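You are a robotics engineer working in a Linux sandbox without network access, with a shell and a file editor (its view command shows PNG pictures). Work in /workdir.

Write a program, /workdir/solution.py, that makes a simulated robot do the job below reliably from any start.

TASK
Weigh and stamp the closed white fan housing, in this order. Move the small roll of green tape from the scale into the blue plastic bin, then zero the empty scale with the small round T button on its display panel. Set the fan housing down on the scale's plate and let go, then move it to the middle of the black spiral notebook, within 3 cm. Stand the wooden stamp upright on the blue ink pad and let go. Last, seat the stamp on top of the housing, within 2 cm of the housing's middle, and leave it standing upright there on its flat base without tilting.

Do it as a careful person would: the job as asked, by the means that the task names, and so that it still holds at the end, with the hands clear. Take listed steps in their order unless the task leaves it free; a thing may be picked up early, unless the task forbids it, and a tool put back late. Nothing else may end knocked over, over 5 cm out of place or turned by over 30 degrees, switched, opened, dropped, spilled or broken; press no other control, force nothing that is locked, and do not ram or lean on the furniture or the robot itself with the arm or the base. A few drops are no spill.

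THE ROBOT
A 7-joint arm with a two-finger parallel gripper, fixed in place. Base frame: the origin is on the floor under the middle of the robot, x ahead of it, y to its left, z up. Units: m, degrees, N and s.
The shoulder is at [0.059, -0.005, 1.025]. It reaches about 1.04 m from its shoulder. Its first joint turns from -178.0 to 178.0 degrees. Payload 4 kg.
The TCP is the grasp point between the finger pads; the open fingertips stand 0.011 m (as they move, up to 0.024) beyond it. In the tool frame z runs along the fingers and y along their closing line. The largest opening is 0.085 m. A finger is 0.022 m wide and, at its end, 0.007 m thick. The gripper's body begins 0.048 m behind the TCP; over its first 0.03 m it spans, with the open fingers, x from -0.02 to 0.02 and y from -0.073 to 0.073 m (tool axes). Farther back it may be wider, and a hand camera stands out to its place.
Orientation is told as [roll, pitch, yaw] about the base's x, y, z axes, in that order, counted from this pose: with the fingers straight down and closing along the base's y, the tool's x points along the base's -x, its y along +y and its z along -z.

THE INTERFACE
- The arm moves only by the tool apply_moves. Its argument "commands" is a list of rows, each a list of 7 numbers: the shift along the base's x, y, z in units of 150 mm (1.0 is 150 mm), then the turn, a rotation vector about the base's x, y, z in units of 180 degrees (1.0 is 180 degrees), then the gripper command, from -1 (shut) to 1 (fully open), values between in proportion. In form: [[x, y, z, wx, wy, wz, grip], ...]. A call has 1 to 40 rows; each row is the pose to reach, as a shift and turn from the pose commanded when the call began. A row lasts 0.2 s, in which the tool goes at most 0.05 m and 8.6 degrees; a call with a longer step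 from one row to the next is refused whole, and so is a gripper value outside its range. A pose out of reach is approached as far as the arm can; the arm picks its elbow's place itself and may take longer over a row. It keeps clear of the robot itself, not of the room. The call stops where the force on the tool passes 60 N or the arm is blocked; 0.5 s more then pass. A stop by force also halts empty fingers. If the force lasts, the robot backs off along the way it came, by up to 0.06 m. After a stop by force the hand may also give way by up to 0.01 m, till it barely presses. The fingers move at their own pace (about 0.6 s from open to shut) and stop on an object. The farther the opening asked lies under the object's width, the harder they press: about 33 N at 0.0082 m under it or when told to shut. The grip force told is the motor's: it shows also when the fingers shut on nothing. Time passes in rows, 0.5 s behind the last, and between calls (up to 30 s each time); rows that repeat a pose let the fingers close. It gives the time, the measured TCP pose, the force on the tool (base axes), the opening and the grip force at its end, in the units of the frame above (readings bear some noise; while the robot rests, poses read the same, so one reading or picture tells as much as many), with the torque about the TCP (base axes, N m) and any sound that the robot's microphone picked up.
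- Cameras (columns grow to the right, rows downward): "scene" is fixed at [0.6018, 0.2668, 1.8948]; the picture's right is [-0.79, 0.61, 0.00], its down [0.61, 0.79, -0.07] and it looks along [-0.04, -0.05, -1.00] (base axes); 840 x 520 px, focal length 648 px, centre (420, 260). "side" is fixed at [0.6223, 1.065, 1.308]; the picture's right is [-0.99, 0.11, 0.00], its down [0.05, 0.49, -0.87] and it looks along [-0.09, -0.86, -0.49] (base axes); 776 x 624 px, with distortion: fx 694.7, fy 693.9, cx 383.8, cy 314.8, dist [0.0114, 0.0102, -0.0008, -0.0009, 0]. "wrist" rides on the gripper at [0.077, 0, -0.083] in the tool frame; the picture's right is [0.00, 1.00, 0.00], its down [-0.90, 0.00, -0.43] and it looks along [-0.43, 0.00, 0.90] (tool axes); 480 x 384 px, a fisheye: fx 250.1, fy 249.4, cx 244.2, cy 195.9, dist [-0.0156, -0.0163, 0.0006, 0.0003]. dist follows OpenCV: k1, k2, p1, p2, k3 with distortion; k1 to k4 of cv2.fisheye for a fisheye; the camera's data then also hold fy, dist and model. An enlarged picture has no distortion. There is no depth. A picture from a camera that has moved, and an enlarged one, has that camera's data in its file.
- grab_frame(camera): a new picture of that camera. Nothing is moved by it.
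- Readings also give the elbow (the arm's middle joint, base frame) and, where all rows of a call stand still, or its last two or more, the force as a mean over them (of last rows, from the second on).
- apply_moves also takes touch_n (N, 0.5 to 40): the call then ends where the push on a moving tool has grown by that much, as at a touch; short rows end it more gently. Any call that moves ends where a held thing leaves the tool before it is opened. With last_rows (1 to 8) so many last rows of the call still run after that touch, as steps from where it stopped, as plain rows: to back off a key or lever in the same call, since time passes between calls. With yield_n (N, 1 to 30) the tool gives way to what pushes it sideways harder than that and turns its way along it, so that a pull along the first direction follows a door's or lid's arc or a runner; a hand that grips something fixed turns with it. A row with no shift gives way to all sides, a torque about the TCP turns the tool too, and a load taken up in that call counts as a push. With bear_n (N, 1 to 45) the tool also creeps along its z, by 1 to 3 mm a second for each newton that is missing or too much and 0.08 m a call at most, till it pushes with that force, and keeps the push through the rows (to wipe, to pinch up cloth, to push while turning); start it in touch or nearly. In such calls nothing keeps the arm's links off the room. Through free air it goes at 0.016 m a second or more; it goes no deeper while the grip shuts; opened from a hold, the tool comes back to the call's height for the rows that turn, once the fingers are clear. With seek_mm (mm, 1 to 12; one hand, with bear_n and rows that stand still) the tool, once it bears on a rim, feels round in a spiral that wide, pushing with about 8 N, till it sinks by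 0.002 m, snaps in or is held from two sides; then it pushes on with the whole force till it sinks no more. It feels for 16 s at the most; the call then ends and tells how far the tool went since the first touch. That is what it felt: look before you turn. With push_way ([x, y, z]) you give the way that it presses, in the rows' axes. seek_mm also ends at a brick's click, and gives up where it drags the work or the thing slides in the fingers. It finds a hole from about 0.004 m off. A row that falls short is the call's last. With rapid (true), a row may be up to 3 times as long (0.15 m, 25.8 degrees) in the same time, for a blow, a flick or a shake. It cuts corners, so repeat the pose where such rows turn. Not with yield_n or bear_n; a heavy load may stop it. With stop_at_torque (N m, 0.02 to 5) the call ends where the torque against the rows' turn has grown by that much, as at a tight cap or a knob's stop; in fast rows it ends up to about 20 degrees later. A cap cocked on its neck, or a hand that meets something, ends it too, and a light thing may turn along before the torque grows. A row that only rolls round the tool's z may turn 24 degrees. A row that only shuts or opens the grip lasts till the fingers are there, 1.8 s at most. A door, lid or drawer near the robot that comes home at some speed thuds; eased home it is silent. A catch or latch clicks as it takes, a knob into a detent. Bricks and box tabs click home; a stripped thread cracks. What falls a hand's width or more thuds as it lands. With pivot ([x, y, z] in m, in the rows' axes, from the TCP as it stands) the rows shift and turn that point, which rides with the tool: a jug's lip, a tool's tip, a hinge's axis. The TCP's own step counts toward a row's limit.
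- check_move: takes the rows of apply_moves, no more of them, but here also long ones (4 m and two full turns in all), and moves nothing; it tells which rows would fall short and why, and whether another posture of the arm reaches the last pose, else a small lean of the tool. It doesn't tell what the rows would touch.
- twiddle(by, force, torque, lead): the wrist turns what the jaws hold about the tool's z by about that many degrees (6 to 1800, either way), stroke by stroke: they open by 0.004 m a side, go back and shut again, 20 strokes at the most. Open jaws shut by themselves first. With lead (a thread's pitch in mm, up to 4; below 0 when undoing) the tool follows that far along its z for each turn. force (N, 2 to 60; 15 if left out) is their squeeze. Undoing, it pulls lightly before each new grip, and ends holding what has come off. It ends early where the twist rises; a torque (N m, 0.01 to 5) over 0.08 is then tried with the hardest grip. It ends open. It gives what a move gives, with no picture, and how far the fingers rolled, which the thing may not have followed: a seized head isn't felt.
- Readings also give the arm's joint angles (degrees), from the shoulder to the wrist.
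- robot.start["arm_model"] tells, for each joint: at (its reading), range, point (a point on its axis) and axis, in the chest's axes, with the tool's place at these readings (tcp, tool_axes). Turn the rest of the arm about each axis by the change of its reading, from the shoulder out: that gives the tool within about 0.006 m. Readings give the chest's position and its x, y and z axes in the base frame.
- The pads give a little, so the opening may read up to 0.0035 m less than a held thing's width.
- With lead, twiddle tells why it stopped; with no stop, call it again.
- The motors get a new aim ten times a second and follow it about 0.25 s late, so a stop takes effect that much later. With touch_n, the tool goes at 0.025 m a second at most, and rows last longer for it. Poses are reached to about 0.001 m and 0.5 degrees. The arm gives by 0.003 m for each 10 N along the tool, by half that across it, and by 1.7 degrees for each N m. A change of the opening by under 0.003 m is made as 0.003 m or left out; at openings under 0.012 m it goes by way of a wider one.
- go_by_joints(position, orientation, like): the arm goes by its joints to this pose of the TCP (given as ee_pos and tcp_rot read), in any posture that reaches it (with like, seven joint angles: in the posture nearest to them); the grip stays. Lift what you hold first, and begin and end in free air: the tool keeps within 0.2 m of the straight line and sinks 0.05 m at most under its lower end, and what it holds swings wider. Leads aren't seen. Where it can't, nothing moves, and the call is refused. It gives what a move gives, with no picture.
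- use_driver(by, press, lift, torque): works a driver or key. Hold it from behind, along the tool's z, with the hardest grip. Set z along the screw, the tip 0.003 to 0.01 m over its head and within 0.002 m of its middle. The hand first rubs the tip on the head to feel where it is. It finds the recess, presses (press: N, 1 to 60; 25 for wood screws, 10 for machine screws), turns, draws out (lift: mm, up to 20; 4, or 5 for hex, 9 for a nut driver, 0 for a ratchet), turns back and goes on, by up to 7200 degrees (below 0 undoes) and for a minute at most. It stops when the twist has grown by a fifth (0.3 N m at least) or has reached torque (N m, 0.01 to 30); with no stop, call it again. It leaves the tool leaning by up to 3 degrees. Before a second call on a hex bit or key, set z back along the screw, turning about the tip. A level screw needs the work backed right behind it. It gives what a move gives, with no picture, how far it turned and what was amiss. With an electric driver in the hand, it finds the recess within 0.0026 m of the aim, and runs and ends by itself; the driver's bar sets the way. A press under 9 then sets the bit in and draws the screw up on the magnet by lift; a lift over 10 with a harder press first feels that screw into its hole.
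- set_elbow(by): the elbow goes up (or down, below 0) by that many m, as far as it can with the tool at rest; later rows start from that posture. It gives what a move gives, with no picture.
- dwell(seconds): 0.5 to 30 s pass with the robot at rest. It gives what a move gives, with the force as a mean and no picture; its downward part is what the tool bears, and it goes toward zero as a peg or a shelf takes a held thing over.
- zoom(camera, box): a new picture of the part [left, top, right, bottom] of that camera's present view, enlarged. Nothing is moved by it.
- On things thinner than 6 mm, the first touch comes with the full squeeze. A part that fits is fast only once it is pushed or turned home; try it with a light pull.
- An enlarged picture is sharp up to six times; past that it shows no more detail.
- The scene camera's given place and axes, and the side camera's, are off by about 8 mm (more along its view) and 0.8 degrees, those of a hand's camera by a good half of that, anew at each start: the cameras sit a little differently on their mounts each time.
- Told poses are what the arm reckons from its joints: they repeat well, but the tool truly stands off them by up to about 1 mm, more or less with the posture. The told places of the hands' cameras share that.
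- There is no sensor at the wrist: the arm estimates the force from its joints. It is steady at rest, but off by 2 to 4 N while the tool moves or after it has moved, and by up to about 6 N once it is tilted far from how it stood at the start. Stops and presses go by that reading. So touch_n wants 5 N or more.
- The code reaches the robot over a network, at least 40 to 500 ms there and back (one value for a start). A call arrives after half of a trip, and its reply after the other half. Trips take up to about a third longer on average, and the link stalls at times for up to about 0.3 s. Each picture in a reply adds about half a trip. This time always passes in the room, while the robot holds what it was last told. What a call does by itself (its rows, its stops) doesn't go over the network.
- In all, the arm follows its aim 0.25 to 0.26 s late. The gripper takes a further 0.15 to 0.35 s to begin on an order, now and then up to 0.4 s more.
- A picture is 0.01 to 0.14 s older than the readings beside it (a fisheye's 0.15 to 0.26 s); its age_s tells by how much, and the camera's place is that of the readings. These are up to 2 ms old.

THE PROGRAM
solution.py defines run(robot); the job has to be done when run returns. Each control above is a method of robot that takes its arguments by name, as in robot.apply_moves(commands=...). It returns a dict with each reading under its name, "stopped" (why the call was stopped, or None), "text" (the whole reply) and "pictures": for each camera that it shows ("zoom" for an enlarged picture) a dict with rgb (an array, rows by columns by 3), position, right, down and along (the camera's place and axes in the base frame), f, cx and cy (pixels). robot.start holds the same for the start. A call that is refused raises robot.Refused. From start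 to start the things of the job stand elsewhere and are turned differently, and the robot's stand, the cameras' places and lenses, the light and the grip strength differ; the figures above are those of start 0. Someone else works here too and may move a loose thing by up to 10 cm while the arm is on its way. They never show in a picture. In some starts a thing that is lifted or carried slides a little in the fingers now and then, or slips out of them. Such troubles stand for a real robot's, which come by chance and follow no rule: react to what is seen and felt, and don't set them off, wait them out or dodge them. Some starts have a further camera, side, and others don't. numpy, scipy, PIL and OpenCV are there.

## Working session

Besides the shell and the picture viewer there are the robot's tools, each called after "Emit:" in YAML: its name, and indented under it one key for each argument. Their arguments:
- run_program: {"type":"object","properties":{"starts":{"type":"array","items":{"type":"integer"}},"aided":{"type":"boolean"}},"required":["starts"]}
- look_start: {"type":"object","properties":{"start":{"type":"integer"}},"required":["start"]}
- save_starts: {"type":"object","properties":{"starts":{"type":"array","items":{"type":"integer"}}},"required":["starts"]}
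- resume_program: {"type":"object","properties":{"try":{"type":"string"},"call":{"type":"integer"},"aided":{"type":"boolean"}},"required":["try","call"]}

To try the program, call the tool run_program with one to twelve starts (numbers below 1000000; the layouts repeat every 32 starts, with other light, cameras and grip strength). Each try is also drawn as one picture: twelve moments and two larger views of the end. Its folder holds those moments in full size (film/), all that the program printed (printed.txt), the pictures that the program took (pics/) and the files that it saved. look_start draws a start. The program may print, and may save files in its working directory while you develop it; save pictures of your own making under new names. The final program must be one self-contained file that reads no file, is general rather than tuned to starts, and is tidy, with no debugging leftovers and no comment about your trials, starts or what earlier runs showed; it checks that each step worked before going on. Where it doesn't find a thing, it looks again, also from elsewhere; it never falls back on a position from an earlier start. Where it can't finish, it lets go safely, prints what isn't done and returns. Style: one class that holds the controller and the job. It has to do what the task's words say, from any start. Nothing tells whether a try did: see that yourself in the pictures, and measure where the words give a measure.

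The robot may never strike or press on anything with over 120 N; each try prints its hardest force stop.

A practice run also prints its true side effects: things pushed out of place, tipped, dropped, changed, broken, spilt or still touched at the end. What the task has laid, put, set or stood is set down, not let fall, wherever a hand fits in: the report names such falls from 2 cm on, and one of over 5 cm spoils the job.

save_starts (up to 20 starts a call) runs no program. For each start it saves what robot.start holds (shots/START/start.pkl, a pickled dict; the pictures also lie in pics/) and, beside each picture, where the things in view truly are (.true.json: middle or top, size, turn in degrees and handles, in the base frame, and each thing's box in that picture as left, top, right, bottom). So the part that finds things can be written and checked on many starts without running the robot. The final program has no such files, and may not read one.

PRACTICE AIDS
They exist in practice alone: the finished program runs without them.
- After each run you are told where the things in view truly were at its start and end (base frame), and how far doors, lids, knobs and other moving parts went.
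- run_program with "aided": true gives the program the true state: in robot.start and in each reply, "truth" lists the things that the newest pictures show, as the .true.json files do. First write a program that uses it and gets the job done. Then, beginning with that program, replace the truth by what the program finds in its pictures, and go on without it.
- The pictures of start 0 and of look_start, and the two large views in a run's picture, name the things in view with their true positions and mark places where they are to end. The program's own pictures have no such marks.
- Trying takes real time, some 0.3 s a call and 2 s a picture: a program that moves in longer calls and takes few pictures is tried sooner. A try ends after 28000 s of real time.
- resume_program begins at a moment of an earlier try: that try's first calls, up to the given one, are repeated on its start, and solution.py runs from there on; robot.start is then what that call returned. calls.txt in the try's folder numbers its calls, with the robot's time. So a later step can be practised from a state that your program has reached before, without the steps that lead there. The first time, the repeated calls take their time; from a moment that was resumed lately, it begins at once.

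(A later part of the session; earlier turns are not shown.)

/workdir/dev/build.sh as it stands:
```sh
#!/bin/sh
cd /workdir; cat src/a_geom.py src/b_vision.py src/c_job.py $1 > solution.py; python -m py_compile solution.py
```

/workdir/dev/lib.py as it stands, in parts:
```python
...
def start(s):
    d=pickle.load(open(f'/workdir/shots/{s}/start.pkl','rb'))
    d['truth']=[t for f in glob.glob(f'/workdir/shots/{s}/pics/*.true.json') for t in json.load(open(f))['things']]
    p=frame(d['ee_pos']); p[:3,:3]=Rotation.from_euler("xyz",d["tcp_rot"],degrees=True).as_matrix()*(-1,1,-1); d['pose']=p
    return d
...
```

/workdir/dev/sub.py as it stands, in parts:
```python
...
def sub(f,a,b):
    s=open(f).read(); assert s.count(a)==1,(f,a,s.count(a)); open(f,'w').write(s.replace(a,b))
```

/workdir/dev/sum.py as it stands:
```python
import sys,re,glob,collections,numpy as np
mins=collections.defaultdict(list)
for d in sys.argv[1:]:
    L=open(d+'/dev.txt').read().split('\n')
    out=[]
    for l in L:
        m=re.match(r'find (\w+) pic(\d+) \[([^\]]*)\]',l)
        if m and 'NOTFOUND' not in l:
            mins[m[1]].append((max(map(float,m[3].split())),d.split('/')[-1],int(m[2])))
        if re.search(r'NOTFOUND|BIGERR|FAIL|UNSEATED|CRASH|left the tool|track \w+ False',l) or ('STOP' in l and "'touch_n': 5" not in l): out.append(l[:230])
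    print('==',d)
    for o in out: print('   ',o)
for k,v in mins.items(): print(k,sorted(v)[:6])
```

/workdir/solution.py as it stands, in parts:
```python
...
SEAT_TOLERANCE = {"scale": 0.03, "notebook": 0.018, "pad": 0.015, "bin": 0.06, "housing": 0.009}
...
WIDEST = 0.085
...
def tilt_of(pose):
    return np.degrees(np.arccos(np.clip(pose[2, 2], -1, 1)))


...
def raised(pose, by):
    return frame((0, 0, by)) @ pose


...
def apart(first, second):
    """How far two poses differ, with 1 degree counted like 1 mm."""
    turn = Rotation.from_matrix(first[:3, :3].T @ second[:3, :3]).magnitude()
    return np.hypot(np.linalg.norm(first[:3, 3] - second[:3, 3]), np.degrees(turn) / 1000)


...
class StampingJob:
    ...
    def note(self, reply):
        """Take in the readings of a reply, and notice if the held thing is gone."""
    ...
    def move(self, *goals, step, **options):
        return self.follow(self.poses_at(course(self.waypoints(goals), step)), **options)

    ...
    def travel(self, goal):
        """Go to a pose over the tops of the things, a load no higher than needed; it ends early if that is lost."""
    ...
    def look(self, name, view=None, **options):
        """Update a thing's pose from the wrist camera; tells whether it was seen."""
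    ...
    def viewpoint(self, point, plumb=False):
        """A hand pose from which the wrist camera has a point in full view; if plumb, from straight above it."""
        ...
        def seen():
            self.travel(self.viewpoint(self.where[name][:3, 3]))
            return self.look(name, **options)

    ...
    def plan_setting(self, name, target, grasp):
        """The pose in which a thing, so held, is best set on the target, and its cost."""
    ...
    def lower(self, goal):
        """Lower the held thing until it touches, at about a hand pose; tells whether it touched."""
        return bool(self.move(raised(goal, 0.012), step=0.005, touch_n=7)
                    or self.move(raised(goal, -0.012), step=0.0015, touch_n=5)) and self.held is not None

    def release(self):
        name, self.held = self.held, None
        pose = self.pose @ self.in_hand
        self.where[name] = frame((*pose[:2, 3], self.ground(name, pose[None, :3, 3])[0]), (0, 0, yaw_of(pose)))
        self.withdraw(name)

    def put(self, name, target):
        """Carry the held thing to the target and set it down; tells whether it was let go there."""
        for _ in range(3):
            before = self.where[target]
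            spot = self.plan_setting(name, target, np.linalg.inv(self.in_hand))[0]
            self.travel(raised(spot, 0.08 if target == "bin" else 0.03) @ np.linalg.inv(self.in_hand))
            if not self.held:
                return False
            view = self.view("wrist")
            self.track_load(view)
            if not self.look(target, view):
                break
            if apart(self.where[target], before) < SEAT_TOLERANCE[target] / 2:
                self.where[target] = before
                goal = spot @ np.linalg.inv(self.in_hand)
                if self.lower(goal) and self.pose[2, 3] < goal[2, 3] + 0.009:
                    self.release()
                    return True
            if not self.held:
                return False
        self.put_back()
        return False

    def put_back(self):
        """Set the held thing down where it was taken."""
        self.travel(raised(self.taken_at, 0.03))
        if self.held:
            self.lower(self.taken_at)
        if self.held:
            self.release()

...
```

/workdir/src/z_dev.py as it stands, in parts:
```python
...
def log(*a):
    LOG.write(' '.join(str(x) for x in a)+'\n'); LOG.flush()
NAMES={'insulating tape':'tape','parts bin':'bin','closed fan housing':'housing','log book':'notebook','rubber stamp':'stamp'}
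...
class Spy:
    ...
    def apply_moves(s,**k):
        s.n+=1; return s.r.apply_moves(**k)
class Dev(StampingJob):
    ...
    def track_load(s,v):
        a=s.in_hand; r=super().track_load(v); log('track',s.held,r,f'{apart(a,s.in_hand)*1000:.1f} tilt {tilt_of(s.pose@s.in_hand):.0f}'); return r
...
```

```bash
cd /workdir && grep -v "^  #" runs/017_start102/dev.txt | sed -n '/BRING stamp/,$p' | cut -c1-200
```

```text
BRING stamp pad
find pad pic26 [1.69 1.46 0.95 1.69] 0.6s at [ 0.4766 -0.0937  0.7597] yaw 40 tilt 0 d=2.2 ERR [ 1.6  1.3 -0.3] truetilt 0
find stamp pic28 [1.82 1.27 0.99 0.47 0.62 0.49 1.16 0.7  0.64 1.81] 0.4s at [0.4195 0.1547 0.7584] yaw 91 tilt 0 d=4.4 ERR [ 0.5  1.7 -1.1] truetilt 0
obstacles stamp 0
grasp stamp [0.    0.    0.075] head 0 lean [0. 0.] 0.0s
find stamp pic32 [1.76 1.21 1.12 0.95 0.95 0.79 1.45 1.11 0.95 1.76] 0.4s at [0.419  0.1548 0.7593] yaw 91 tilt 0 d=1.2 ERR [-0.   1.8 -0.2] truetilt 0
pick stamp True
detour [[0.42, 0.15, 90.5], [0.43, 0.1, 50.44], [0.44, 0.05, 40.39], [0.48, -0.09, 40.22]] 0.1s
track stamp True 0.0 tilt 0
find pad pic33 [1.72 1.39 1.48 1.73] 0.2s at [ 0.4755 -0.0934  0.7597] yaw 40 tilt 0 d=1.3 ERR [ 0.5  1.6 -0.3] truetilt 0
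put stamp True
find stamp pic34 [1.78 1.28 1.33 0.87 0.64 0.63 0.86 1.11 0.42 1.78] 0.3s at [ 0.4768 -0.094   0.7734] yaw 40 tilt 0 d=0.6 ERR [ 1.8  2.  -1.1] truetilt 0
find pad pic35 [1.68 1.4  0.74 1.68] 0.3s at [ 0.4765 -0.0932  0.7597] yaw 40 tilt 0 d=0.5 ERR [ 1.5  1.8 -0.3] truetilt 0
confirm stamp pad True [-0.4 -0.8 -0.3]
find housing pic36 [1.8  0.4  0.94 1.8 ] 0.6s at [0.4313 0.5881 0.775 ] yaw -170 tilt 0 d=0.3 ERR [0.3 1.1 1.5] truetilt 0
find notebook pic37 [1.37 1.41 0.97 1.41] 0.9s at [0.4308 0.586  0.7597] yaw 99 tilt 0 d=0.1 ERR [-0.2  2.   0.2] truetilt 0
confirm housing notebook True [ 1.  -0.8  2.3]
BRING stamp housing
find housing pic38 [1.8  0.94 0.9  1.8 ] 0.7s at [0.4308 0.5886 0.7747] yaw -170 tilt 0 d=0.8 ERR [-0.2  1.6  1.2] truetilt 0
find stamp pic40 [1.78 1.28 1.27 0.83 0.64 0.56 0.93 1.11 0.46 1.78] 0.5s at [ 0.4767 -0.0939  0.7731] yaw 40 tilt 0 d=0.4 ERR [ 1.7  2.1 -1.4] truetilt 0
obstacles stamp 0
grasp stamp [0.    0.    0.075] head 0 lean [0. 0.] 0.0s
find stamp pic41 [1.75 1.07 1.23 0.97 0.79 0.76 1.44 1.16 1.15 1.75] 0.3s at [ 0.4764 -0.0939  0.773 ] yaw 40 tilt 0 d=0.5 ERR [ 1.4  2.1 -1.5] truetilt 0
pick stamp True
detour [[0.48, -0.09, 40.2], [0.45, 0.31, 21.92], [0.44, 0.45, 15.83], [0.43, 0.58, 9.74]] 0.1s
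put stamp PUTFAIL
find housing pic42 [1.79 0.94 0.58 1.79] 0.6s at [0.4315 0.5881 0.7751] yaw -170 tilt 0 d=1.0 ERR [0.5 1.1 1.6] truetilt 0
find stamp pic44 [0.77 0.91 0.61 1.38 0.68 0.65 1.15 1.21 0.86 0.08] 0.4s at [0.4395 0.3358 0.7729] yaw -170 tilt 90 d=178.5 ERR [-0.2 -0.2 -2.1] truetilt 89
BRING stamp pad
find pad pic45 [1.71 1.45 0.94 1.71] 0.4s at [ 0.4766 -0.0935  0.7597] yaw 40 tilt 0 d=0.4 ERR [ 1.6  1.5 -0.3] truetilt 0
find stamp pic47 [1.1  0.8  0.83 1.4  0.72 0.7  1.21 1.18 1.13 1.36] 0.4s at [0.44   0.336  0.7742] yaw -170 tilt 90 d=1.4 ERR [ 0.4 -0.1 -0.8] truetilt 89
obstacles stamp 0
grasp stamp [0.    0.015 0.076] head -90 lean [ -0. -60.] 0.0s
find stamp pic51 [0.54 0.58 0.6  1.54 0.97 0.58 1.09 1.11 1.08 1.54] 0.5s at [0.439  0.3362 0.7733] yaw -171 tilt 90 d=1.6 ERR [-0.1  0.2 -1.7] truetilt 89
pick stamp True
detour [[0.43, 0.42, 99.45], [0.46, 0.32, 67.72], [0.47, 0.22, 35.98], [0.47, -0.08, -59.21]] 0.1s
track stamp True 6.3 tilt 5
find pad pic52 [1.01 1.02 0.92 0.27] 0.2s NOTFOUND
detour [[0.47, -0.08, -59.19], [0.44, 0.31, 7.72], [0.43, 0.41, 39.45], [0.43, 0.41, 99.45]] 0.1s
put stamp PUTFAIL
find pad pic53 [1.71 1.45 0.92 1.71] 0.5s at [ 0.477  -0.0939  0.7597] yaw 40 tilt 0 d=0.5 ERR [ 2.   1.1 -0.3] truetilt 0
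find stamp pic55 [1.09 1.09 0.79 1.4  0.74 0.73 1.16 1.18 1.12 0.01] 0.4s at [0.435  0.3357 0.7741] yaw -175 tilt 90 d=91.3 ERR [ 0.9  0.1 -0.9] truetilt 89
obstacles stamp 0
grasp stamp [0.    0.015 0.076] head -90 lean [ -0. -60.] 0.0s
find stamp pic59 [0.56 0.62 0.51 1.54 0.9  0.93 1.12 1.1  1.02 1.54] 0.5s at [0.4343 0.3361 0.7732] yaw -176 tilt 90 d=1.4 ERR [ 0.7  0.5 -1.8] truetilt 89
pick stamp True
detour [[0.43, 0.42, 94.12], [0.47, 0.32, 33.45], [0.47, 0.22, 2.78], [0.47, -0.08, -59.23]] 0.1s
track stamp True 6.1 tilt 4
find pad pic60 [1.04 1.03 0.88 0.33] 0.2s NOTFOUND
detour [[0.47, -0.08, -59.34], [0.44, 0.31, 33.43], [0.43, 0.41, 64.12], [0.43, 0.41, 94.12]] 0.1s
put stamp PUTFAIL
find pad pic61 [1.7  1.45 0.93 1.7 ] 0.4s at [ 0.4771 -0.0936  0.7597] yaw 40 tilt 0 d=0.3 ERR [ 2.1  1.4 -0.3] truetilt 0
find stamp pic63 [1.09 1.01 0.85 1.42 0.73 0.75 1.19 1.17 1.06 0.03] 0.5s at [0.4323 0.3359 0.7744] yaw -179 tilt 90 d=91.3 ERR [-0.2  0.4 -0.6] truetilt 89
obstacles stamp 0
grasp stamp [0.    0.015 0.076] head -90 lean [ -0. -60.] 0.0s
find stamp pic67 [0.63 0.59 0.52 1.52 0.94 0.68 1.07 1.03 1.03 1.53] 0.5s at [0.4318 0.3366 0.7734] yaw 180 tilt 90 d=1.5 ERR [-0.1  1.1 -1.6] truetilt 89
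pick stamp True
detour [[0.43, 0.42, 89.87], [0.44, 0.32, 90.0], [0.45, 0.22, 60.12], [0.47, -0.08, -59.5]] 0.1s
track stamp True 2.3 tilt 2
find pad pic68 [1.01 1.03 1.05 0.33] 0.3s NOTFOUND
detour [[0.47, -0.08, -59.49], [0.44, 0.31, 0.0], [0.43, 0.41, 29.87], [0.43, 0.41, 89.87]] 0.1s
put stamp PUTFAIL
find pad pic69 [1.71 1.45 0.94 1.71] 0.4s at [ 0.4777 -0.0932  0.7597] yaw 40 tilt 0 d=0.8 ERR [ 2.7  1.8 -0.3] truetilt 0
find stamp pic71 [1.02 0.77 1.02 1.4  0.73 0.73 1.21 1.19 1.11 0.08] 0.5s at [0.4318 0.3364 0.7745] yaw 179 tilt 90 d=91.2 ERR [ 0.2 -0.1 -0.5] truetilt 89
obstacles stamp 0
grasp stamp [0.    0.015 0.076] head -90 lean [ -0. -60.] 0.0s
find stamp pic75 [0.6  0.56 0.62 1.53 0.98 0.54 1.07 1.1  1.05 1.53] 0.5s at [0.4313 0.3365 0.7733] yaw 179 tilt 90 d=1.2 ERR [-0.2  0.  -1.7] truetilt 89
pick stamp True
detour [[0.43, 0.42, 89.8], [0.44, 0.32, 90.96], [0.45, 0.22, 62.12], [0.47, -0.08, -54.4]] 0.1s
track stamp True 0.0 tilt 0
find pad pic76 [1.01 1.03 0.93 0.33] 0.2s NOTFOUND
detour [[0.47, -0.08, -54.25], [0.44, 0.31, 0.99], [0.43, 0.41, 29.8], [0.43, 0.41, 89.8]] 0.1s
put stamp PUTFAIL
find pad pic77 [1.72 1.45 0.94 1.72] 0.4s at [ 0.4769 -0.0937  0.7597] yaw 40 tilt 0 d=0.9 ERR [ 1.9  1.3 -0.3] truetilt 0
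find stamp pic79 [1.03 0.8  0.94 1.42 0.66 0.78 1.18 1.15 1.14 0.07] 0.4s at [0.4313 0.3369 0.7746] yaw 179 tilt 90 d=91.2 ERR [-0.   0.4 -0.4] truetilt 89
obstacles stamp 0
grasp stamp [0.    0.015 0.076] head -90 lean [ -0. -60.] 0.0s
find stamp pic83 [0.57 0.6  0.46 1.54 0.75 0.97 1.1  1.09 0.96 1.52] 0.5s at [0.4314 0.337  0.7735] yaw 179 tilt 90 d=1.1 ERR [-0.   0.5 -1.5] truetilt 89
pick stamp True
detour [[0.43, 0.42, 89.43], [0.47, 0.32, 29.66], [0.48, 0.22, -0.11], [0.47, -0.08, -59.42]] 0.1s
put stamp PUTFAIL
find pad pic84 [1.71 1.45 0.94 1.71] 0.4s at [ 0.4763 -0.0933  0.7597] yaw 40 tilt 0 d=0.7 ERR [ 1.3  1.7 -0.3] truetilt 0
find stamp pic86 [0.95 0.99 0.83 1.29 0.75 0.65 1.   0.7  0.62 0.02] 0.4s at [0.4372 0.3178 0.7723] yaw -22 tilt 90 d=167.6 ERR [ 0.8  2.  -2.7] truetilt 89
obstacles stamp 0
grasp stamp [0.    0.006 0.084] head 90 lean [ -0. -20.] 0.0s
find stamp pic90 [0.75 0.7  0.55 1.63 0.53 0.65 1.22 1.25 0.95 1.63] 0.5s at [0.4388 0.3173 0.7751] yaw -22 tilt 90 d=3.3 ERR [2.6 1.5 0.1] truetilt 89
pick stamp True
detour [[0.41, 0.22, 68.1], [0.47, -0.03, 63.86], [0.48, -0.1, 40.31], [0.48, -0.1, -49.69]] 0.1s
track stamp True 0.0 tilt 0
find pad pic91 [1.55 1.54 1.03 1.55] 0.4s at [ 0.4766 -0.0945  0.7597] yaw 40 tilt 0 d=1.3 ERR [ 1.6  0.5 -0.3] truetilt 0
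put stamp True
find stamp pic92 [1.79 1.32 1.27 0.82 0.7  0.48 1.08 0.62 0.58 1.77] 0.5s at [ 0.4777 -0.0919  0.7735] yaw -139 tilt 0 d=1.7 ERR [ 1.7  1.1 -1. ] truetilt 0
find pad pic93 [1.67 1.42 0.72 1.67] 0.3s at [ 0.4764 -0.093   0.7597] yaw 40 tilt 0 d=0.4 ERR [ 1.4  2.  -0.3] truetilt 0
confirm stamp pad True [ 1.6 -0.  -0.2]
find housing pic94 [1.8  0.95 0.72 1.8 ] 0.6s at [0.4316 0.5881 0.7757] yaw -170 tilt 0 d=0.6 ERR [0.6 1.1 2.2] truetilt 0
find stamp pic96 [1.79 1.31 1.23 0.82 0.67 0.56 1.1  0.76 0.58 1.74] 0.4s at [ 0.4776 -0.092   0.7734] yaw -139 tilt 0 d=0.3 ERR [ 1.6  1.  -1.1] truetilt 0
obstacles stamp 0
grasp stamp [0.    0.    0.075] head 180 lean [0. 0.] 0.0s
find stamp pic97 [1.75 0.96 1.05 0.99 0.87 1.02 1.43 1.18 0.89 1.75] 0.4s at [ 0.4772 -0.0919  0.7738] yaw -139 tilt 0 d=0.7 ERR [ 1.2  1.1 -0.7] truetilt 0
pick stamp True
detour [[0.48, -0.09, 41.3], [0.46, 0.18, 28.66], [0.45, 0.31, 22.34], [0.43, 0.58, 9.7]] 0.1s
track stamp True 4.0 tilt 2
find housing pic98 [1.38 0.93 0.59 1.38] 0.6s at [0.4323 0.5865 0.7756] yaw -170 tilt 0 d=1.7 ERR [ 1.3 -0.5  2.1] truetilt 0
put stamp True
find stamp pic99 [1.8  1.23 1.8  0.68 0.64 0.59 0.76 1.02 0.79 1.79] 0.5s at [0.4246 0.5853 0.7999] yaw -171 tilt 0 d=3.9 ERR [1.6 1.3 1.4] truetilt 0
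find housing pic100 [1.66 0.41 0.85 1.66] 0.6s at [0.4313 0.5882 0.7753] yaw -170 tilt 0 d=0.5 ERR [0.3 1.2 1.8] truetilt 0
confirm stamp housing True [ 1.  -2.3 -0.5]
find housing pic101 [1.65 0.74 0.82 1.66] 0.7s at [0.431  0.5881 0.775 ] yaw -170 tilt 0 d=0.4 ERR [0.  1.1 1.5] truetilt 0
find notebook pic102 [1.41 1.41 1.1  1.41] 0.4s at [0.4311 0.5857 0.7597] yaw 99 tilt 0 d=0.4 ERR [0.1 1.7 0.2] truetilt 0
confirm housing notebook True [ 1.4 -0.3  2.3]
```

```bash
cd /workdir && cat dev/logsheet.py; ls runs/017_start102 | head; python dev/logsheet.py runs/017_start102/log.pkl /tmp/m.png 50 54; grep "^  #" runs/017_start102/dev.txt | sed -n 60,95p | cut -c1-220
```

```text
import pickle,sys,cv2,numpy as np
L=pickle.load(open(sys.argv[1],'rb')); out=sys.argv[2]
a,b=(int(sys.argv[3]),int(sys.argv[4])) if len(sys.argv)>3 else (0,999)
ims=[]
for i,e in enumerate(L):
    if not a<=i<b: continue
    im=e['pic']['rgb'][:,:,::-1].copy(); im=cv2.resize(im,(320,256),interpolation=cv2.INTER_AREA)
    cv2.putText(im,f"{i} {e['name']} {e['held'] or ''}",(3,14),0,0.5,(0,255,255),1); ims.append(im)
nc=6
while len(ims)%nc: ims.append(np.zeros_like(ims[0]))
cv2.imwrite(out,np.vstack([np.hstack(ims[i:i+nc]) for i in range(0,len(ims),nc)]))
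calls.txt
dev.txt
film
film.png
log.pkl
pics
printed.txt
solution.py
  #96 t=217.0 n=2  ee=[0.4759, -0.0945, 0.8481] err=[-0.1  0.   0. ] w=0.0601 F=[-1.7, -0.5, 1.1] j=[-4, 30, 12, 107, -8, 43, 61]  
  #97 t=219.2 n=8  ee=[0.4761, -0.0937, 0.918] err=[ 0.3  0.6 -0.1] w=0.0601 F=[-1.5, 1.1, -1.5] j=[-4, 24, 12, 102, -6, 55, 59]  
  #98 t=222.1 n=12  ee=[0.4424, -0.0864, 0.9338] err=[-0.   0.   0.1] w=0.0848 F=[-0.9, 0.0, -0.7] j=[6, 19, 24, 107, -10, 56, 10]  
  #101 t=227.8 n=21  ee=[0.4122, 0.5578, 0.9343] err=[-0.3 -0.6 -0.5] w=0.0848 F=[-1.3, -0.2, -0.6] j=[58, 55, 0, 38, 0, 86, 0]  
  #104 t=230.7 n=5  ee=[0.4121, 0.5591, 0.9353] err=[-0.5  0.6  0.3] w=0.0848 F=[-1.9, -0.2, -0.4] j=[58, 56, 0, 38, 0, 87, 0]  
  #107 t=236.4 n=21  ee=[0.4427, -0.0869, 0.9336] err=[ 0.1 -0.6  0.2] w=0.0848 F=[-2.3, 0.8, 0.1] j=[5, 19, 24, 107, -10, 56, 10]  
  #109 t=239.9 n=12  ee=[0.4774, -0.0932, 0.9229] err=[ 0.7  0.7 -0. ] w=0.0601 F=[-1.5, 0.5, -0.3] j=[-4, 24, 13, 101, -6, 56, 58]  
  #110 t=242.7 n=11 {'touch_n': 10} ee=[0.4766, -0.094, 0.8925] err=[-0.1 -0.1 -0.4] w=0.0601 F=[-0.4, -1.1, -0.2] j=[-4, 26, 12, 104, -7, 50, 59]  
  #112 t=246.3 n=13 {'touch_n': 8} ee=[0.4762, -0.0945, 0.8476] err=[-0.2 -0.6 -0.2] w=0.0601 F=[-0.2, 0.5, 0.3] j=[-5, 30, 11, 107, -8, 43, 61]  
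  #113 t=247.9 n=2  ee=[0.4762, -0.0945, 0.8478] err=[0.  0.  0.2] w=0.0296 F=[-0.3, 0.6, 0.6] j=[-5, 30, 11, 107, -8, 43, 61]  
  #114 t=249.9 n=7  ee=[0.4764, -0.0937, 0.8684] err=[0.2 0.8 0.6] w=0.0296 F=[-0.4, -0.5, -1.2] j=[-5, 28, 11, 106, -7, 46, 60]  
  #115 t=254.3 n=28  ee=[0.4399, 0.375, 0.8935] err=[  14.8 -208.3  -11. ] w=0.0 F=[-1.2, -0.3, -0.6] j=[53, 38, 14, 81, -10, 62, -18] STOP stopped in row 19: the held thing left the tool; the commanded pose is now the m
  #116 t=256.9 n=10  ee=[0.412, 0.559, 0.9347] err=[-0.2 -0.   0. ] w=0.0853 F=[-1.2, -0.9, -1.3] j=[59, 56, 5, 37, -4, 87, 2]  
  #119 t=260.4 n=10  ee=[0.4154, 0.3501, 0.9198] err=[ 0.3 -0.7  0.1] w=0.0853 F=[-0.9, -0.4, -0.7] j=[49, 32, 8, 87, -5, 61, 4]  
  #121 t=264.5 n=15  ee=[0.4425, -0.085, 0.9192] err=[ 0.1  0.5 -0.5] w=0.0853 F=[-2.0, -0.2, 0.2] j=[8, 21, 28, 108, -12, 54, 14]  
  #124 t=268.7 n=14  ee=[0.4126, 0.3131, 0.9333] err=[-0.7  0.4  0.4] w=0.0853 F=[-1.1, -0.9, 1.0] j=[48, 28, 9, 92, -5, 60, 4]  
  #127 t=271.4 n=7  ee=[0.3338, 0.3077, 0.9462] err=[ 0.7 -0.1 -0.5] w=0.0853 F=[-1.0, 0.7, -0.4] j=[53, 20, 6, 101, -2, 59, 2]  
  #129 t=273.4 n=6  ee=[0.2879, 0.2954, 0.9471] err=[-0.  -0.5  0.4] w=0.0853 F=[-0.6, 0.1, 0.3] j=[56, 15, 4, 109, -1, 56, 1]  
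  #131 t=276.8 n=13  ee=[0.4205, 0.4483, 0.8546] err=[-0.2  0.5  0. ] w=0.0603 F=[-0.9, -0.3, -0.8] j=[61, 66, 1, 38, 18, 100, 39]  
  #132 t=279.6 n=11 {'touch_n': 10} ee=[0.423, 0.4329, 0.8288] err=[-0.2 -0.1  0.2] w=0.0603 F=[-0.4, 0.1, -0.3] j=[60, 65, 1, 46, 18, 94, 38]  
  #134 t=283.5 n=14 {'touch_n': 8} ee=[0.4273, 0.4112, 0.788] err=[ 0.4  0.  -0.7] w=0.0603 F=[-1.8, 0.4, -0.8] j=[59, 65, 1, 53, 18, 86, 36]  
  #135 t=285.1 n=2  ee=[0.4274, 0.4114, 0.7884] err=[0.1 0.2 0.4] w=0.0299 F=[-1.7, 0.6, -0.8] j=[59, 65, 1, 53, 18, 86, 36]  
  #136 t=287.1 n=7  ee=[0.4258, 0.421, 0.8056] err=[-0.  -0.2 -0.2] w=0.0299 F=[-2.0, 0.1, -1.4] j=[59, 65, 1, 50, 18, 89, 37]  
  #138 t=294.1 n=28  ee=[0.4687, -0.0809, 0.8796] err=[ 0.2 -0.2 -0.2] w=0.0291 F=[-3.8, 0.0, 0.2] j=[74, 65, 71, 134, 12, 5, -98]  
  #141 t=302.1 n=32  ee=[0.4278, 0.4108, 0.8176] err=[ 0.4 -0.6 -0.8] w=0.0291 F=[0.2, 1.4, -1.6] j=[60, 63, 5, 52, 15, 88, 39]  
  #142 t=304.2 n=8 {'touch_n': 7} ee=[0.4271, 0.4118, 0.801] err=[-0.3  0.4  0.6] w=0.0291 F=[-2.3, -0.9, -1.7] j=[60, 64, 5, 53, 15, 86, 38]  
  #143 t=307.4 n=21 {'touch_n': 5} ee=[0.4272, 0.4114, 0.7877] err=[-0.2  0.  11.3] w=0.0291 F=[-1.2, 0.4, 0.8] j=[60, 65, 5, 53, 15, 85, 38] STOP stopped in row 13: the force on the tool changed by as much as was asked;
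  #144 t=309.0 n=2  ee=[0.4272, 0.4114, 0.7877] err=[0. 0. 0.] w=0.0601 F=[-1.2, 0.1, 0.0] j=[60, 65, 5, 53, 15, 85, 38]  
  #145 t=311.2 n=8  ee=[0.4245, 0.4265, 0.8541] err=[-0.3  0.4  0.4] w=0.0601 F=[-1.8, 0.0, -1.0] j=[61, 62, 5, 46, 15, 94, 40]  
  #146 t=316.0 n=21  ee=[0.4425, -0.0861, 0.919] err=[ 0.1 -0.2 -0.7] w=0.0848 F=[-1.8, 0.2, -0.6] j=[11, 22, 32, 108, -14, 54, 14]  
  #149 t=320.1 n=14  ee=[0.413, 0.312, 0.9195] err=[ 0.1 -0.2 -0.2] w=0.0848 F=[-0.9, -1.1, 0.5] j=[48, 29, 10, 93, -6, 59, 5]  
  #152 t=322.8 n=7  ee=[0.3308, 0.3119, 0.947] err=[-0.7 -0.1  0.3] w=0.0848 F=[-1.7, 1.0, -0.3] j=[54, 20, 7, 102, -3, 58, 3]  
  #154 t=324.8 n=6  ee=[0.2867, 0.3046, 0.9469] err=[0.4 0.3 0.2] w=0.0848 F=[-1.4, -0.3, -0.1] j=[57, 16, 4, 107, -1, 57, 2]  
  #156 t=328.1 n=12  ee=[0.4263, 0.4486, 0.8543] err=[ 0.4 -0.2 -0.2] w=0.0601 F=[-2.0, 1.5, 1.3] j=[60, 68, 3, 33, 14, 103, 36]  
  #157 t=330.7 n=10 {'touch_n': 10} ee=[0.4265, 0.434, 0.8288] err=[-0.6  0.2  0.3] w=0.0601 F=[-0.8, 0.5, -1.3] j=[60, 67, 3, 41, 15, 97, 35]  
  #159 t=334.7 n=14 {'touch_n': 8} ee=[0.4302, 0.4116, 0.7883] err=[ 1.  -0.2 -0.3] w=0.0601 F=[-1.5, 0.5, 0.2] j=[58, 67, 3, 48, 15, 90, 34]  
```

View /tmp/m.png

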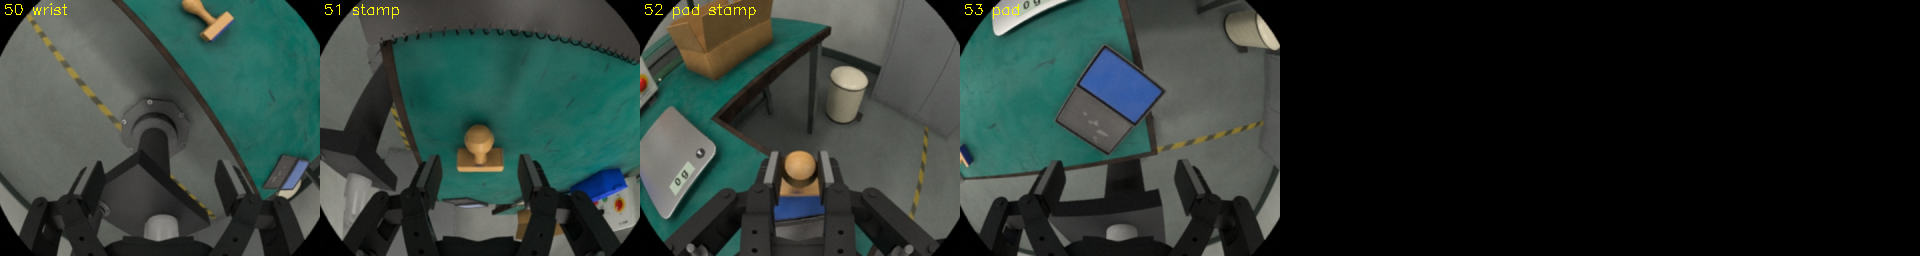

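```bash
cd /workdir && cat src/z_drop.py dev/drop.sh dev/sub.py; grep -n "^  #" runs/017_start104/dev.txt | sed -n 20,28p | cut -c1-250; for d in runs/017_start*; do grep -h HEARD $d/dev.txt | cut -c1-200 | sed "s|^|$d |"; done | cut -c1-250
```

```text
# development only: let go of the load on purpose, to practise the recovery
DROPS=eval("""__DROPS__""")
_put=Dev.put
def put(s,n,t):
    if DROPS and DROPS[0][:2]==(n,t):
        _,_,onto,r=DROPS.pop(0); rng=np.random.default_rng(int(abs(s.robot.start['ee_pos'][0]*1e5+s.robot.start['ee_pos'][1]*1e6)))
        a=rng.uniform(0,6.28); off=r*rng.uniform(0,1)**0.5*np.array([np.cos(a),np.sin(a)])
        goal=s.pose.copy(); goal[:2,3]=s.where[onto][:2,3]+off; goal[2,3]=s.clear_heights(goal[None])[0]; s.travel(goal)
        if s.held:
            log('DROP',n,'onto',onto,np.round(off,3),'from',round((s.pose@s.in_hand)[2,3]-s.bench,3)); s.set_grip(s.width+0.03); s.robot.dwell(seconds=2)
            s.view('scene'); log('LANDED',[(q['name'],q['centre'],q.get('tilt'),q.get('yaw')) for q in s.robot.last['truth'] if NAMES.get(q['name'])==n])
        return False
    return _put(s,n,t)
Dev.put=put
#!/bin/bash
# usage: dev/drop.sh "[('housing','scale','bin',0.07)]"
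cd /workdir; dev/build.sh src/z_dev.py; sed "s/__DROPS__/$1/" src/z_drop.py >> solution.py
V='/workdir/src/b_vision.py'; J='/workdir/src/c_job.py'; G='/workdir/src/a_geom.py'; Z='/workdir/src/z_dev.py'
def sub(f,a,b):
    s=open(f).read(); assert s.count(a)==1,(f,a,s.count(a)); open(f,'w').write(s.replace(a,b))
45:  #33 t=80.7 n=8  ee=[0.5956, -0.1037, 0.8024] err=[0.  0.  2.9] w=0.0 F=[-4.6, 2.4, 13.2] j=[10, 51, 38, 85, -35, 57, 26]  
46:  #34 t=82.8 n=7  ee=[0.5949, -0.1032, 0.8468] err=[-0.4  0.5 -8.1] w=0.0 F=[-2.5, 0.9, -1.4] j=[11, 48, 41, 82, -33, 62, 24] STOP it fell short 
48:  #35 t=85.0 n=8  ee=[0.6464, -0.0459, 0.9194] err=[-0.1  0.2 -0.3] w=0.0848 F=[-2.2, 0.6, 1.4] j=[14, 48, 41, 66, -30, 76, 19]  
50:  #38 t=89.6 n=15  ee=[0.6116, 0.3671, 0.9194] err=[-0.4 -0.  -0.3] w=0.0848 F=[-1.3, 0.7, -0.3] j=[43, 57, 31, 40, -26, 87, 10]  
54:  #41 t=94.6 n=13  ee=[0.656, 0.3787, 0.8621] err=[ 0.9 -0.3  0. ] w=0.064 F=[-3.4, 2.7, 0.2] j=[37, 68, 24, 24, -22, 89, 63]  
55:  #42 t=97.4 n=11 {'touch_n': 10} ee=[0.6551, 0.3789, 0.8326] err=[ 0.  -0.1  0.5] w=0.064 F=[-2.3, 0.4, 2.0] j=[37, 69, 23, 29, -22, 84, 64]  
57:  #44 t=102.1 n=14 {'touch_n': 8} ee=[0.6531, 0.3789, 0.7857] err=[-0.7  0.  -0.3] w=0.064 F=[-2.9, -0.2, 1.1] j=[38, 71, 22, 32, -22, 79, 64]  
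58:  #45 t=104.1 n=2  ee=[0.6533, 0.3789, 0.7862] err=[0.2 0.  0.5] w=0.052 F=[-3.8, -0.4, 0.4] j=[38, 71, 22, 32, -22, 79, 64]  
59:  #46 t=106.1 n=7  ee=[0.6533, 0.3792, 0.8059] err=[-0.1  0.3 -0.3] w=0.052 F=[-2.7, 1.3, -2.2] j=[38, 70, 22, 31, -21, 82, 64]  
runs/017_start101   #32 t=118.3 n=18 {'touch_n': 7} ee=[0.5948, -0.0543, 0.8031] err=[ 0.4 -0.   6.9] w=0.0 F=[1.1, 1.5, 5.7] j=[4, 46, 16, 86, -15, 50, 12] STOP stopped in row 16: the force on the tool changed by as m
runs/017_start102   #32 t=89.3 n=18 {'touch_n': 7} ee=[0.6451, -0.054, 0.8026] err=[0.2 0.4 5.7] w=0.0 F=[-2.8, -0.5, 1.4] j=[-4, 51, 2, 73, -2, 56, 1] STOP stopped in row 16: the force on the tool changed by as much a
runs/017_start103   #31 t=76.3 n=18 {'touch_n': 7} ee=[0.4958, 0.3458, 0.8043] err=[ 0.  -0.4  5.3] w=0.0 F=[-1.1, 0.9, 3.0] j=[47, 48, 16, 82, -15, 53, 11] STOP stopped in row 16: the force on the tool changed by as m
runs/017_start104   #32 t=78.4 n=19 {'touch_n': 7} ee=[0.5956, -0.1037, 0.8025] err=[ 0.3 -0.   5.6] w=0.0 F=[-2.8, 1.9, 7.9] j=[10, 51, 38, 85, -35, 57, 26]  HEARD click
runs/017_start105   #32 t=92.7 n=19 {'touch_n': 7} ee=[0.6451, -0.0041, 0.8038] err=[ 0.1 -0.   7. ] w=0.0 F=[-0.1, 1.6, 4.4] j=[-4, 51, -8, 73, 7, 56, -5] STOP stopped in row 15: the force on the tool changed by as mu
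runs/017_start106   #32 t=102.3 n=18 {'touch_n': 7} ee=[0.5944, -0.0551, 0.8037] err=[0.4 0.2 7. ] w=0.0 F=[-1.6, -1.1, 3.1] j=[16, 50, 39, 86, -36, 56, 28] STOP stopped in row 15: the force on the tool changed by as m
runs/017_start107   #39 t=115.3 n=18 {'touch_n': 7} ee=[0.494, 0.4176, 0.803] err=[0.3 0.4 6.4] w=0.0 F=[0.1, 0.2, 1.1] j=[48, 53, 8, 69, -7, 58, 5] STOP stopped in row 18: the force on the tool changed by as much as w
runs/017_start108   #39 t=102.9 n=19 {'touch_n': 7} ee=[0.5291, 0.381, 0.8027] err=[ 0.3 -0.2  6. ] w=0.0 F=[1.0, 3.0, 2.9] j=[35, 53, -7, 69, 7, 58, -4] STOP stopped in row 17: the force on the tool changed by as much
runs/017_start109   #31 t=81.3 n=18 {'touch_n': 7} ee=[0.4586, 0.4523, 0.8029] err=[-0.   0.1  6. ] w=0.0 F=[-0.9, -0.1, 3.4] j=[61, 54, 25, 70, -23, 61, 15] STOP stopped in row 16: the force on the tool changed by as 
runs/017_start110   #31 t=75.5 n=18 {'touch_n': 7} ee=[0.495, 0.4173, 0.8034] err=[ 0.1 -0.2  6.1] w=0.0 F=[0.1, 0.9, 2.1] j=[25, 61, -43, 68, 41, 66, -25] STOP stopped in row 16: the force on the tool changed by as mu
runs/017_start112   #40 t=92.8 n=19 {'touch_n': 7} ee=[0.6439, -0.0552, 0.8031] err=[ 0.6 -0.4  6.7] w=0.0 F=[-0.4, 0.0, 1.9] j=[12, 54, 36, 74, -33, 61, 22] STOP stopped in row 17: the force on the tool changed by as 
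runs/017_start114   #31 t=74.0 n=18 {'touch_n': 7} ee=[0.4595, 0.3817, 0.803] err=[-0.3  0.4  5.6] w=0.0 F=[-1.4, -0.8, 3.3] j=[55, 48, 20, 82, -19, 53, 14] STOP stopped in row 16: the force on the tool changed by as m
```

```bash
cd /workdir && python - <<'EOF'
exec(open('dev/sub.py').read())
sub(J,'''    def put(self, name, target):
        """Carry the held thing to the target and set it down; tells whether it was let go there."""
        for _ in range(3):
            before = self.where[target]
            spot = self.plan_setting(name, target, np.linalg.inv(self.in_hand))[0]
            self.travel(raised(spot, 0.08 if target == "bin" else 0.03) @ np.linalg.inv(self.in_hand))
            if not self.held:
                return False
            view = self.view("wrist")
            self.track_load(view)
            if not self.look(target, view):
                break
            if apart(self.where[target], before) < SEAT_TOLERANCE[target] / 2:
                self.where[target] = before
                goal = spot @ np.linalg.inv(self.in_hand)
                if self.lower(goal) and self.pose[2, 3] < goal[2, 3] + 0.009:
                    self.release()
                    return True
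            if not self.held:
                return False
        self.put_back()
        return False
''','''    def hover(self, spot, target):
        """Hold the load over a spot and look at the target, also from higher up; tells whether it was seen."""
        over_spot = raised(spot, 0.08 if target == "bin" else 0.03)
        for pose in (over_spot @ np.linalg.inv(self.in_hand), self.viewpoint(self.where[target][:3, 3])):
            self.travel(pose)
            if not self.held:
                return False
            view = self.view("wrist")
            self.track_load(view)
            if self.look(target, view):
                if apart(self.pose @ self.in_hand, over_spot) > 0.02:
                    self.travel(over_spot @ np.linalg.inv(self.in_hand))
                return self.held is not None
        return False

    def put(self, name, target):
        """Carry the held thing to the target and set it down; tells whether it was let go there."""
        for _ in range(3):
            before = self.where[target]
            spot = self.plan_setting(name, target, np.linalg.inv(self.in_hand))[0]
            if not self.hover(spot, target):
                break
            if apart(self.where[target], before) < SEAT_TOLERANCE[target] / 2:
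                self.where[target] = before
                goal = spot @ np.linalg.inv(self.in_hand)
                if self.lower(goal) and self.pose[2, 3] < goal[2, 3] + 0.009:
                    self.release()
                    return True
            if not self.held:
                break
        self.put_back()
        return False
''')
sub(J,'''        """Set the held thing down where it was taken."""
        self.travel(raised(self.taken_at, 0.03))
        if self.held:''','''        """Set the held thing, if any, down where it was taken."""
        if self.held:
            self.travel(raised(self.taken_at, 0.03))
        if self.held:''')
sub(J,'''            if self.held:
                self.put_back()
            self.move(raised(self.pose, max''','''            self.put_back()
            self.move(raised(self.pose, max''')
EOF
cat > src/z_rdrop.py <<'EOF'

# development only: let go of the load at a random point of a carry, to practise the recovery
PLAN=eval("""__DROPS__""")
_follow=Dev.follow; _hover=Dev.hover
def hover(s,spot,t):
    if not hasattr(s,'rng'):
        s.rng=np.random.default_rng(int(abs(s.robot.start['ee_pos'][0]*1e5+s.robot.start['ee_pos'][1]*1e6))+__SEED__); s.plan=list(PLAN)
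    s.armed=(s.held,t) in s.plan
    if s.armed: s.plan.remove((s.held,t))
    return _hover(s,spot,t)
def follow(s,poses,**k):
    if not getattr(s,'armed',False): return _follow(s,poses,**k)
    s.armed=False; n=s.held; poses=poses[:38]; cut=int(s.rng.integers(2,len(poses)-4)); poses=poses[:cut+4]
    turns=Rotation.from_matrix([p[:3,:3]@s.pose[:3,:3].T for p in poses]).as_rotvec()/np.pi
    wide=2*min(s.width+0.025,WIDEST)/WIDEST-1
    rows=[[*(p[:3,3]-s.pose[:3,3])/0.15,*t,-1 if i<cut else wide] for i,(p,t) in enumerate(zip(poses,turns))]
    at=poses[min(cut+1,len(poses)-1)]@s.in_hand
    log('DROP',n,'at',np.round(at[:3,3],3),'height',round(at[2,3]-s.bench,3),'tilt',round(tilt_of(at)))
    s.note(s.robot.apply_moves(commands=np.array(rows).tolist())); s.robot.dwell(seconds=1.5)
    s.view('scene'); log('LANDED',[(q['name'],q['centre'],q.get('tilt'),q.get('yaw')) for q in s.robot.last['truth'] if NAMES.get(q['name'])==n])
    return 'dropped'
Dev.hover=hover; Dev.follow=follow
EOF
cat > dev/rdrop.sh <<'EOF'
#!/bin/bash
# usage: dev/rdrop.sh "[('housing','scale'),...]" SEED
cd /workdir; dev/build.sh src/z_dev.py; sed "s/__DROPS__/$1/; s/__SEED__/$2/" src/z_rdrop.py >> solution.py; python -m py_compile solution.py
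EOF
chmod +x dev/rdrop.sh; sed -i 's/NOTFOUND|BIGERR/DROP|LANDED|NOTFOUND|BIGERR/' dev/sum.py
dev/rdrop.sh "[('tape','bin'),('housing','scale'),('housing','notebook'),('stamp','pad'),('stamp','housing')]" 0; tail -22 solution.py | head -5
```

```text
# development only: let go of the load at a random point of a carry, to practise the recovery
PLAN=eval("""[('tape','bin'),('housing','scale'),('housing','notebook'),('stamp','pad'),('stamp','housing')]""")
_follow=Dev.follow; _hover=Dev.hover
def hover(s,spot,t):
```

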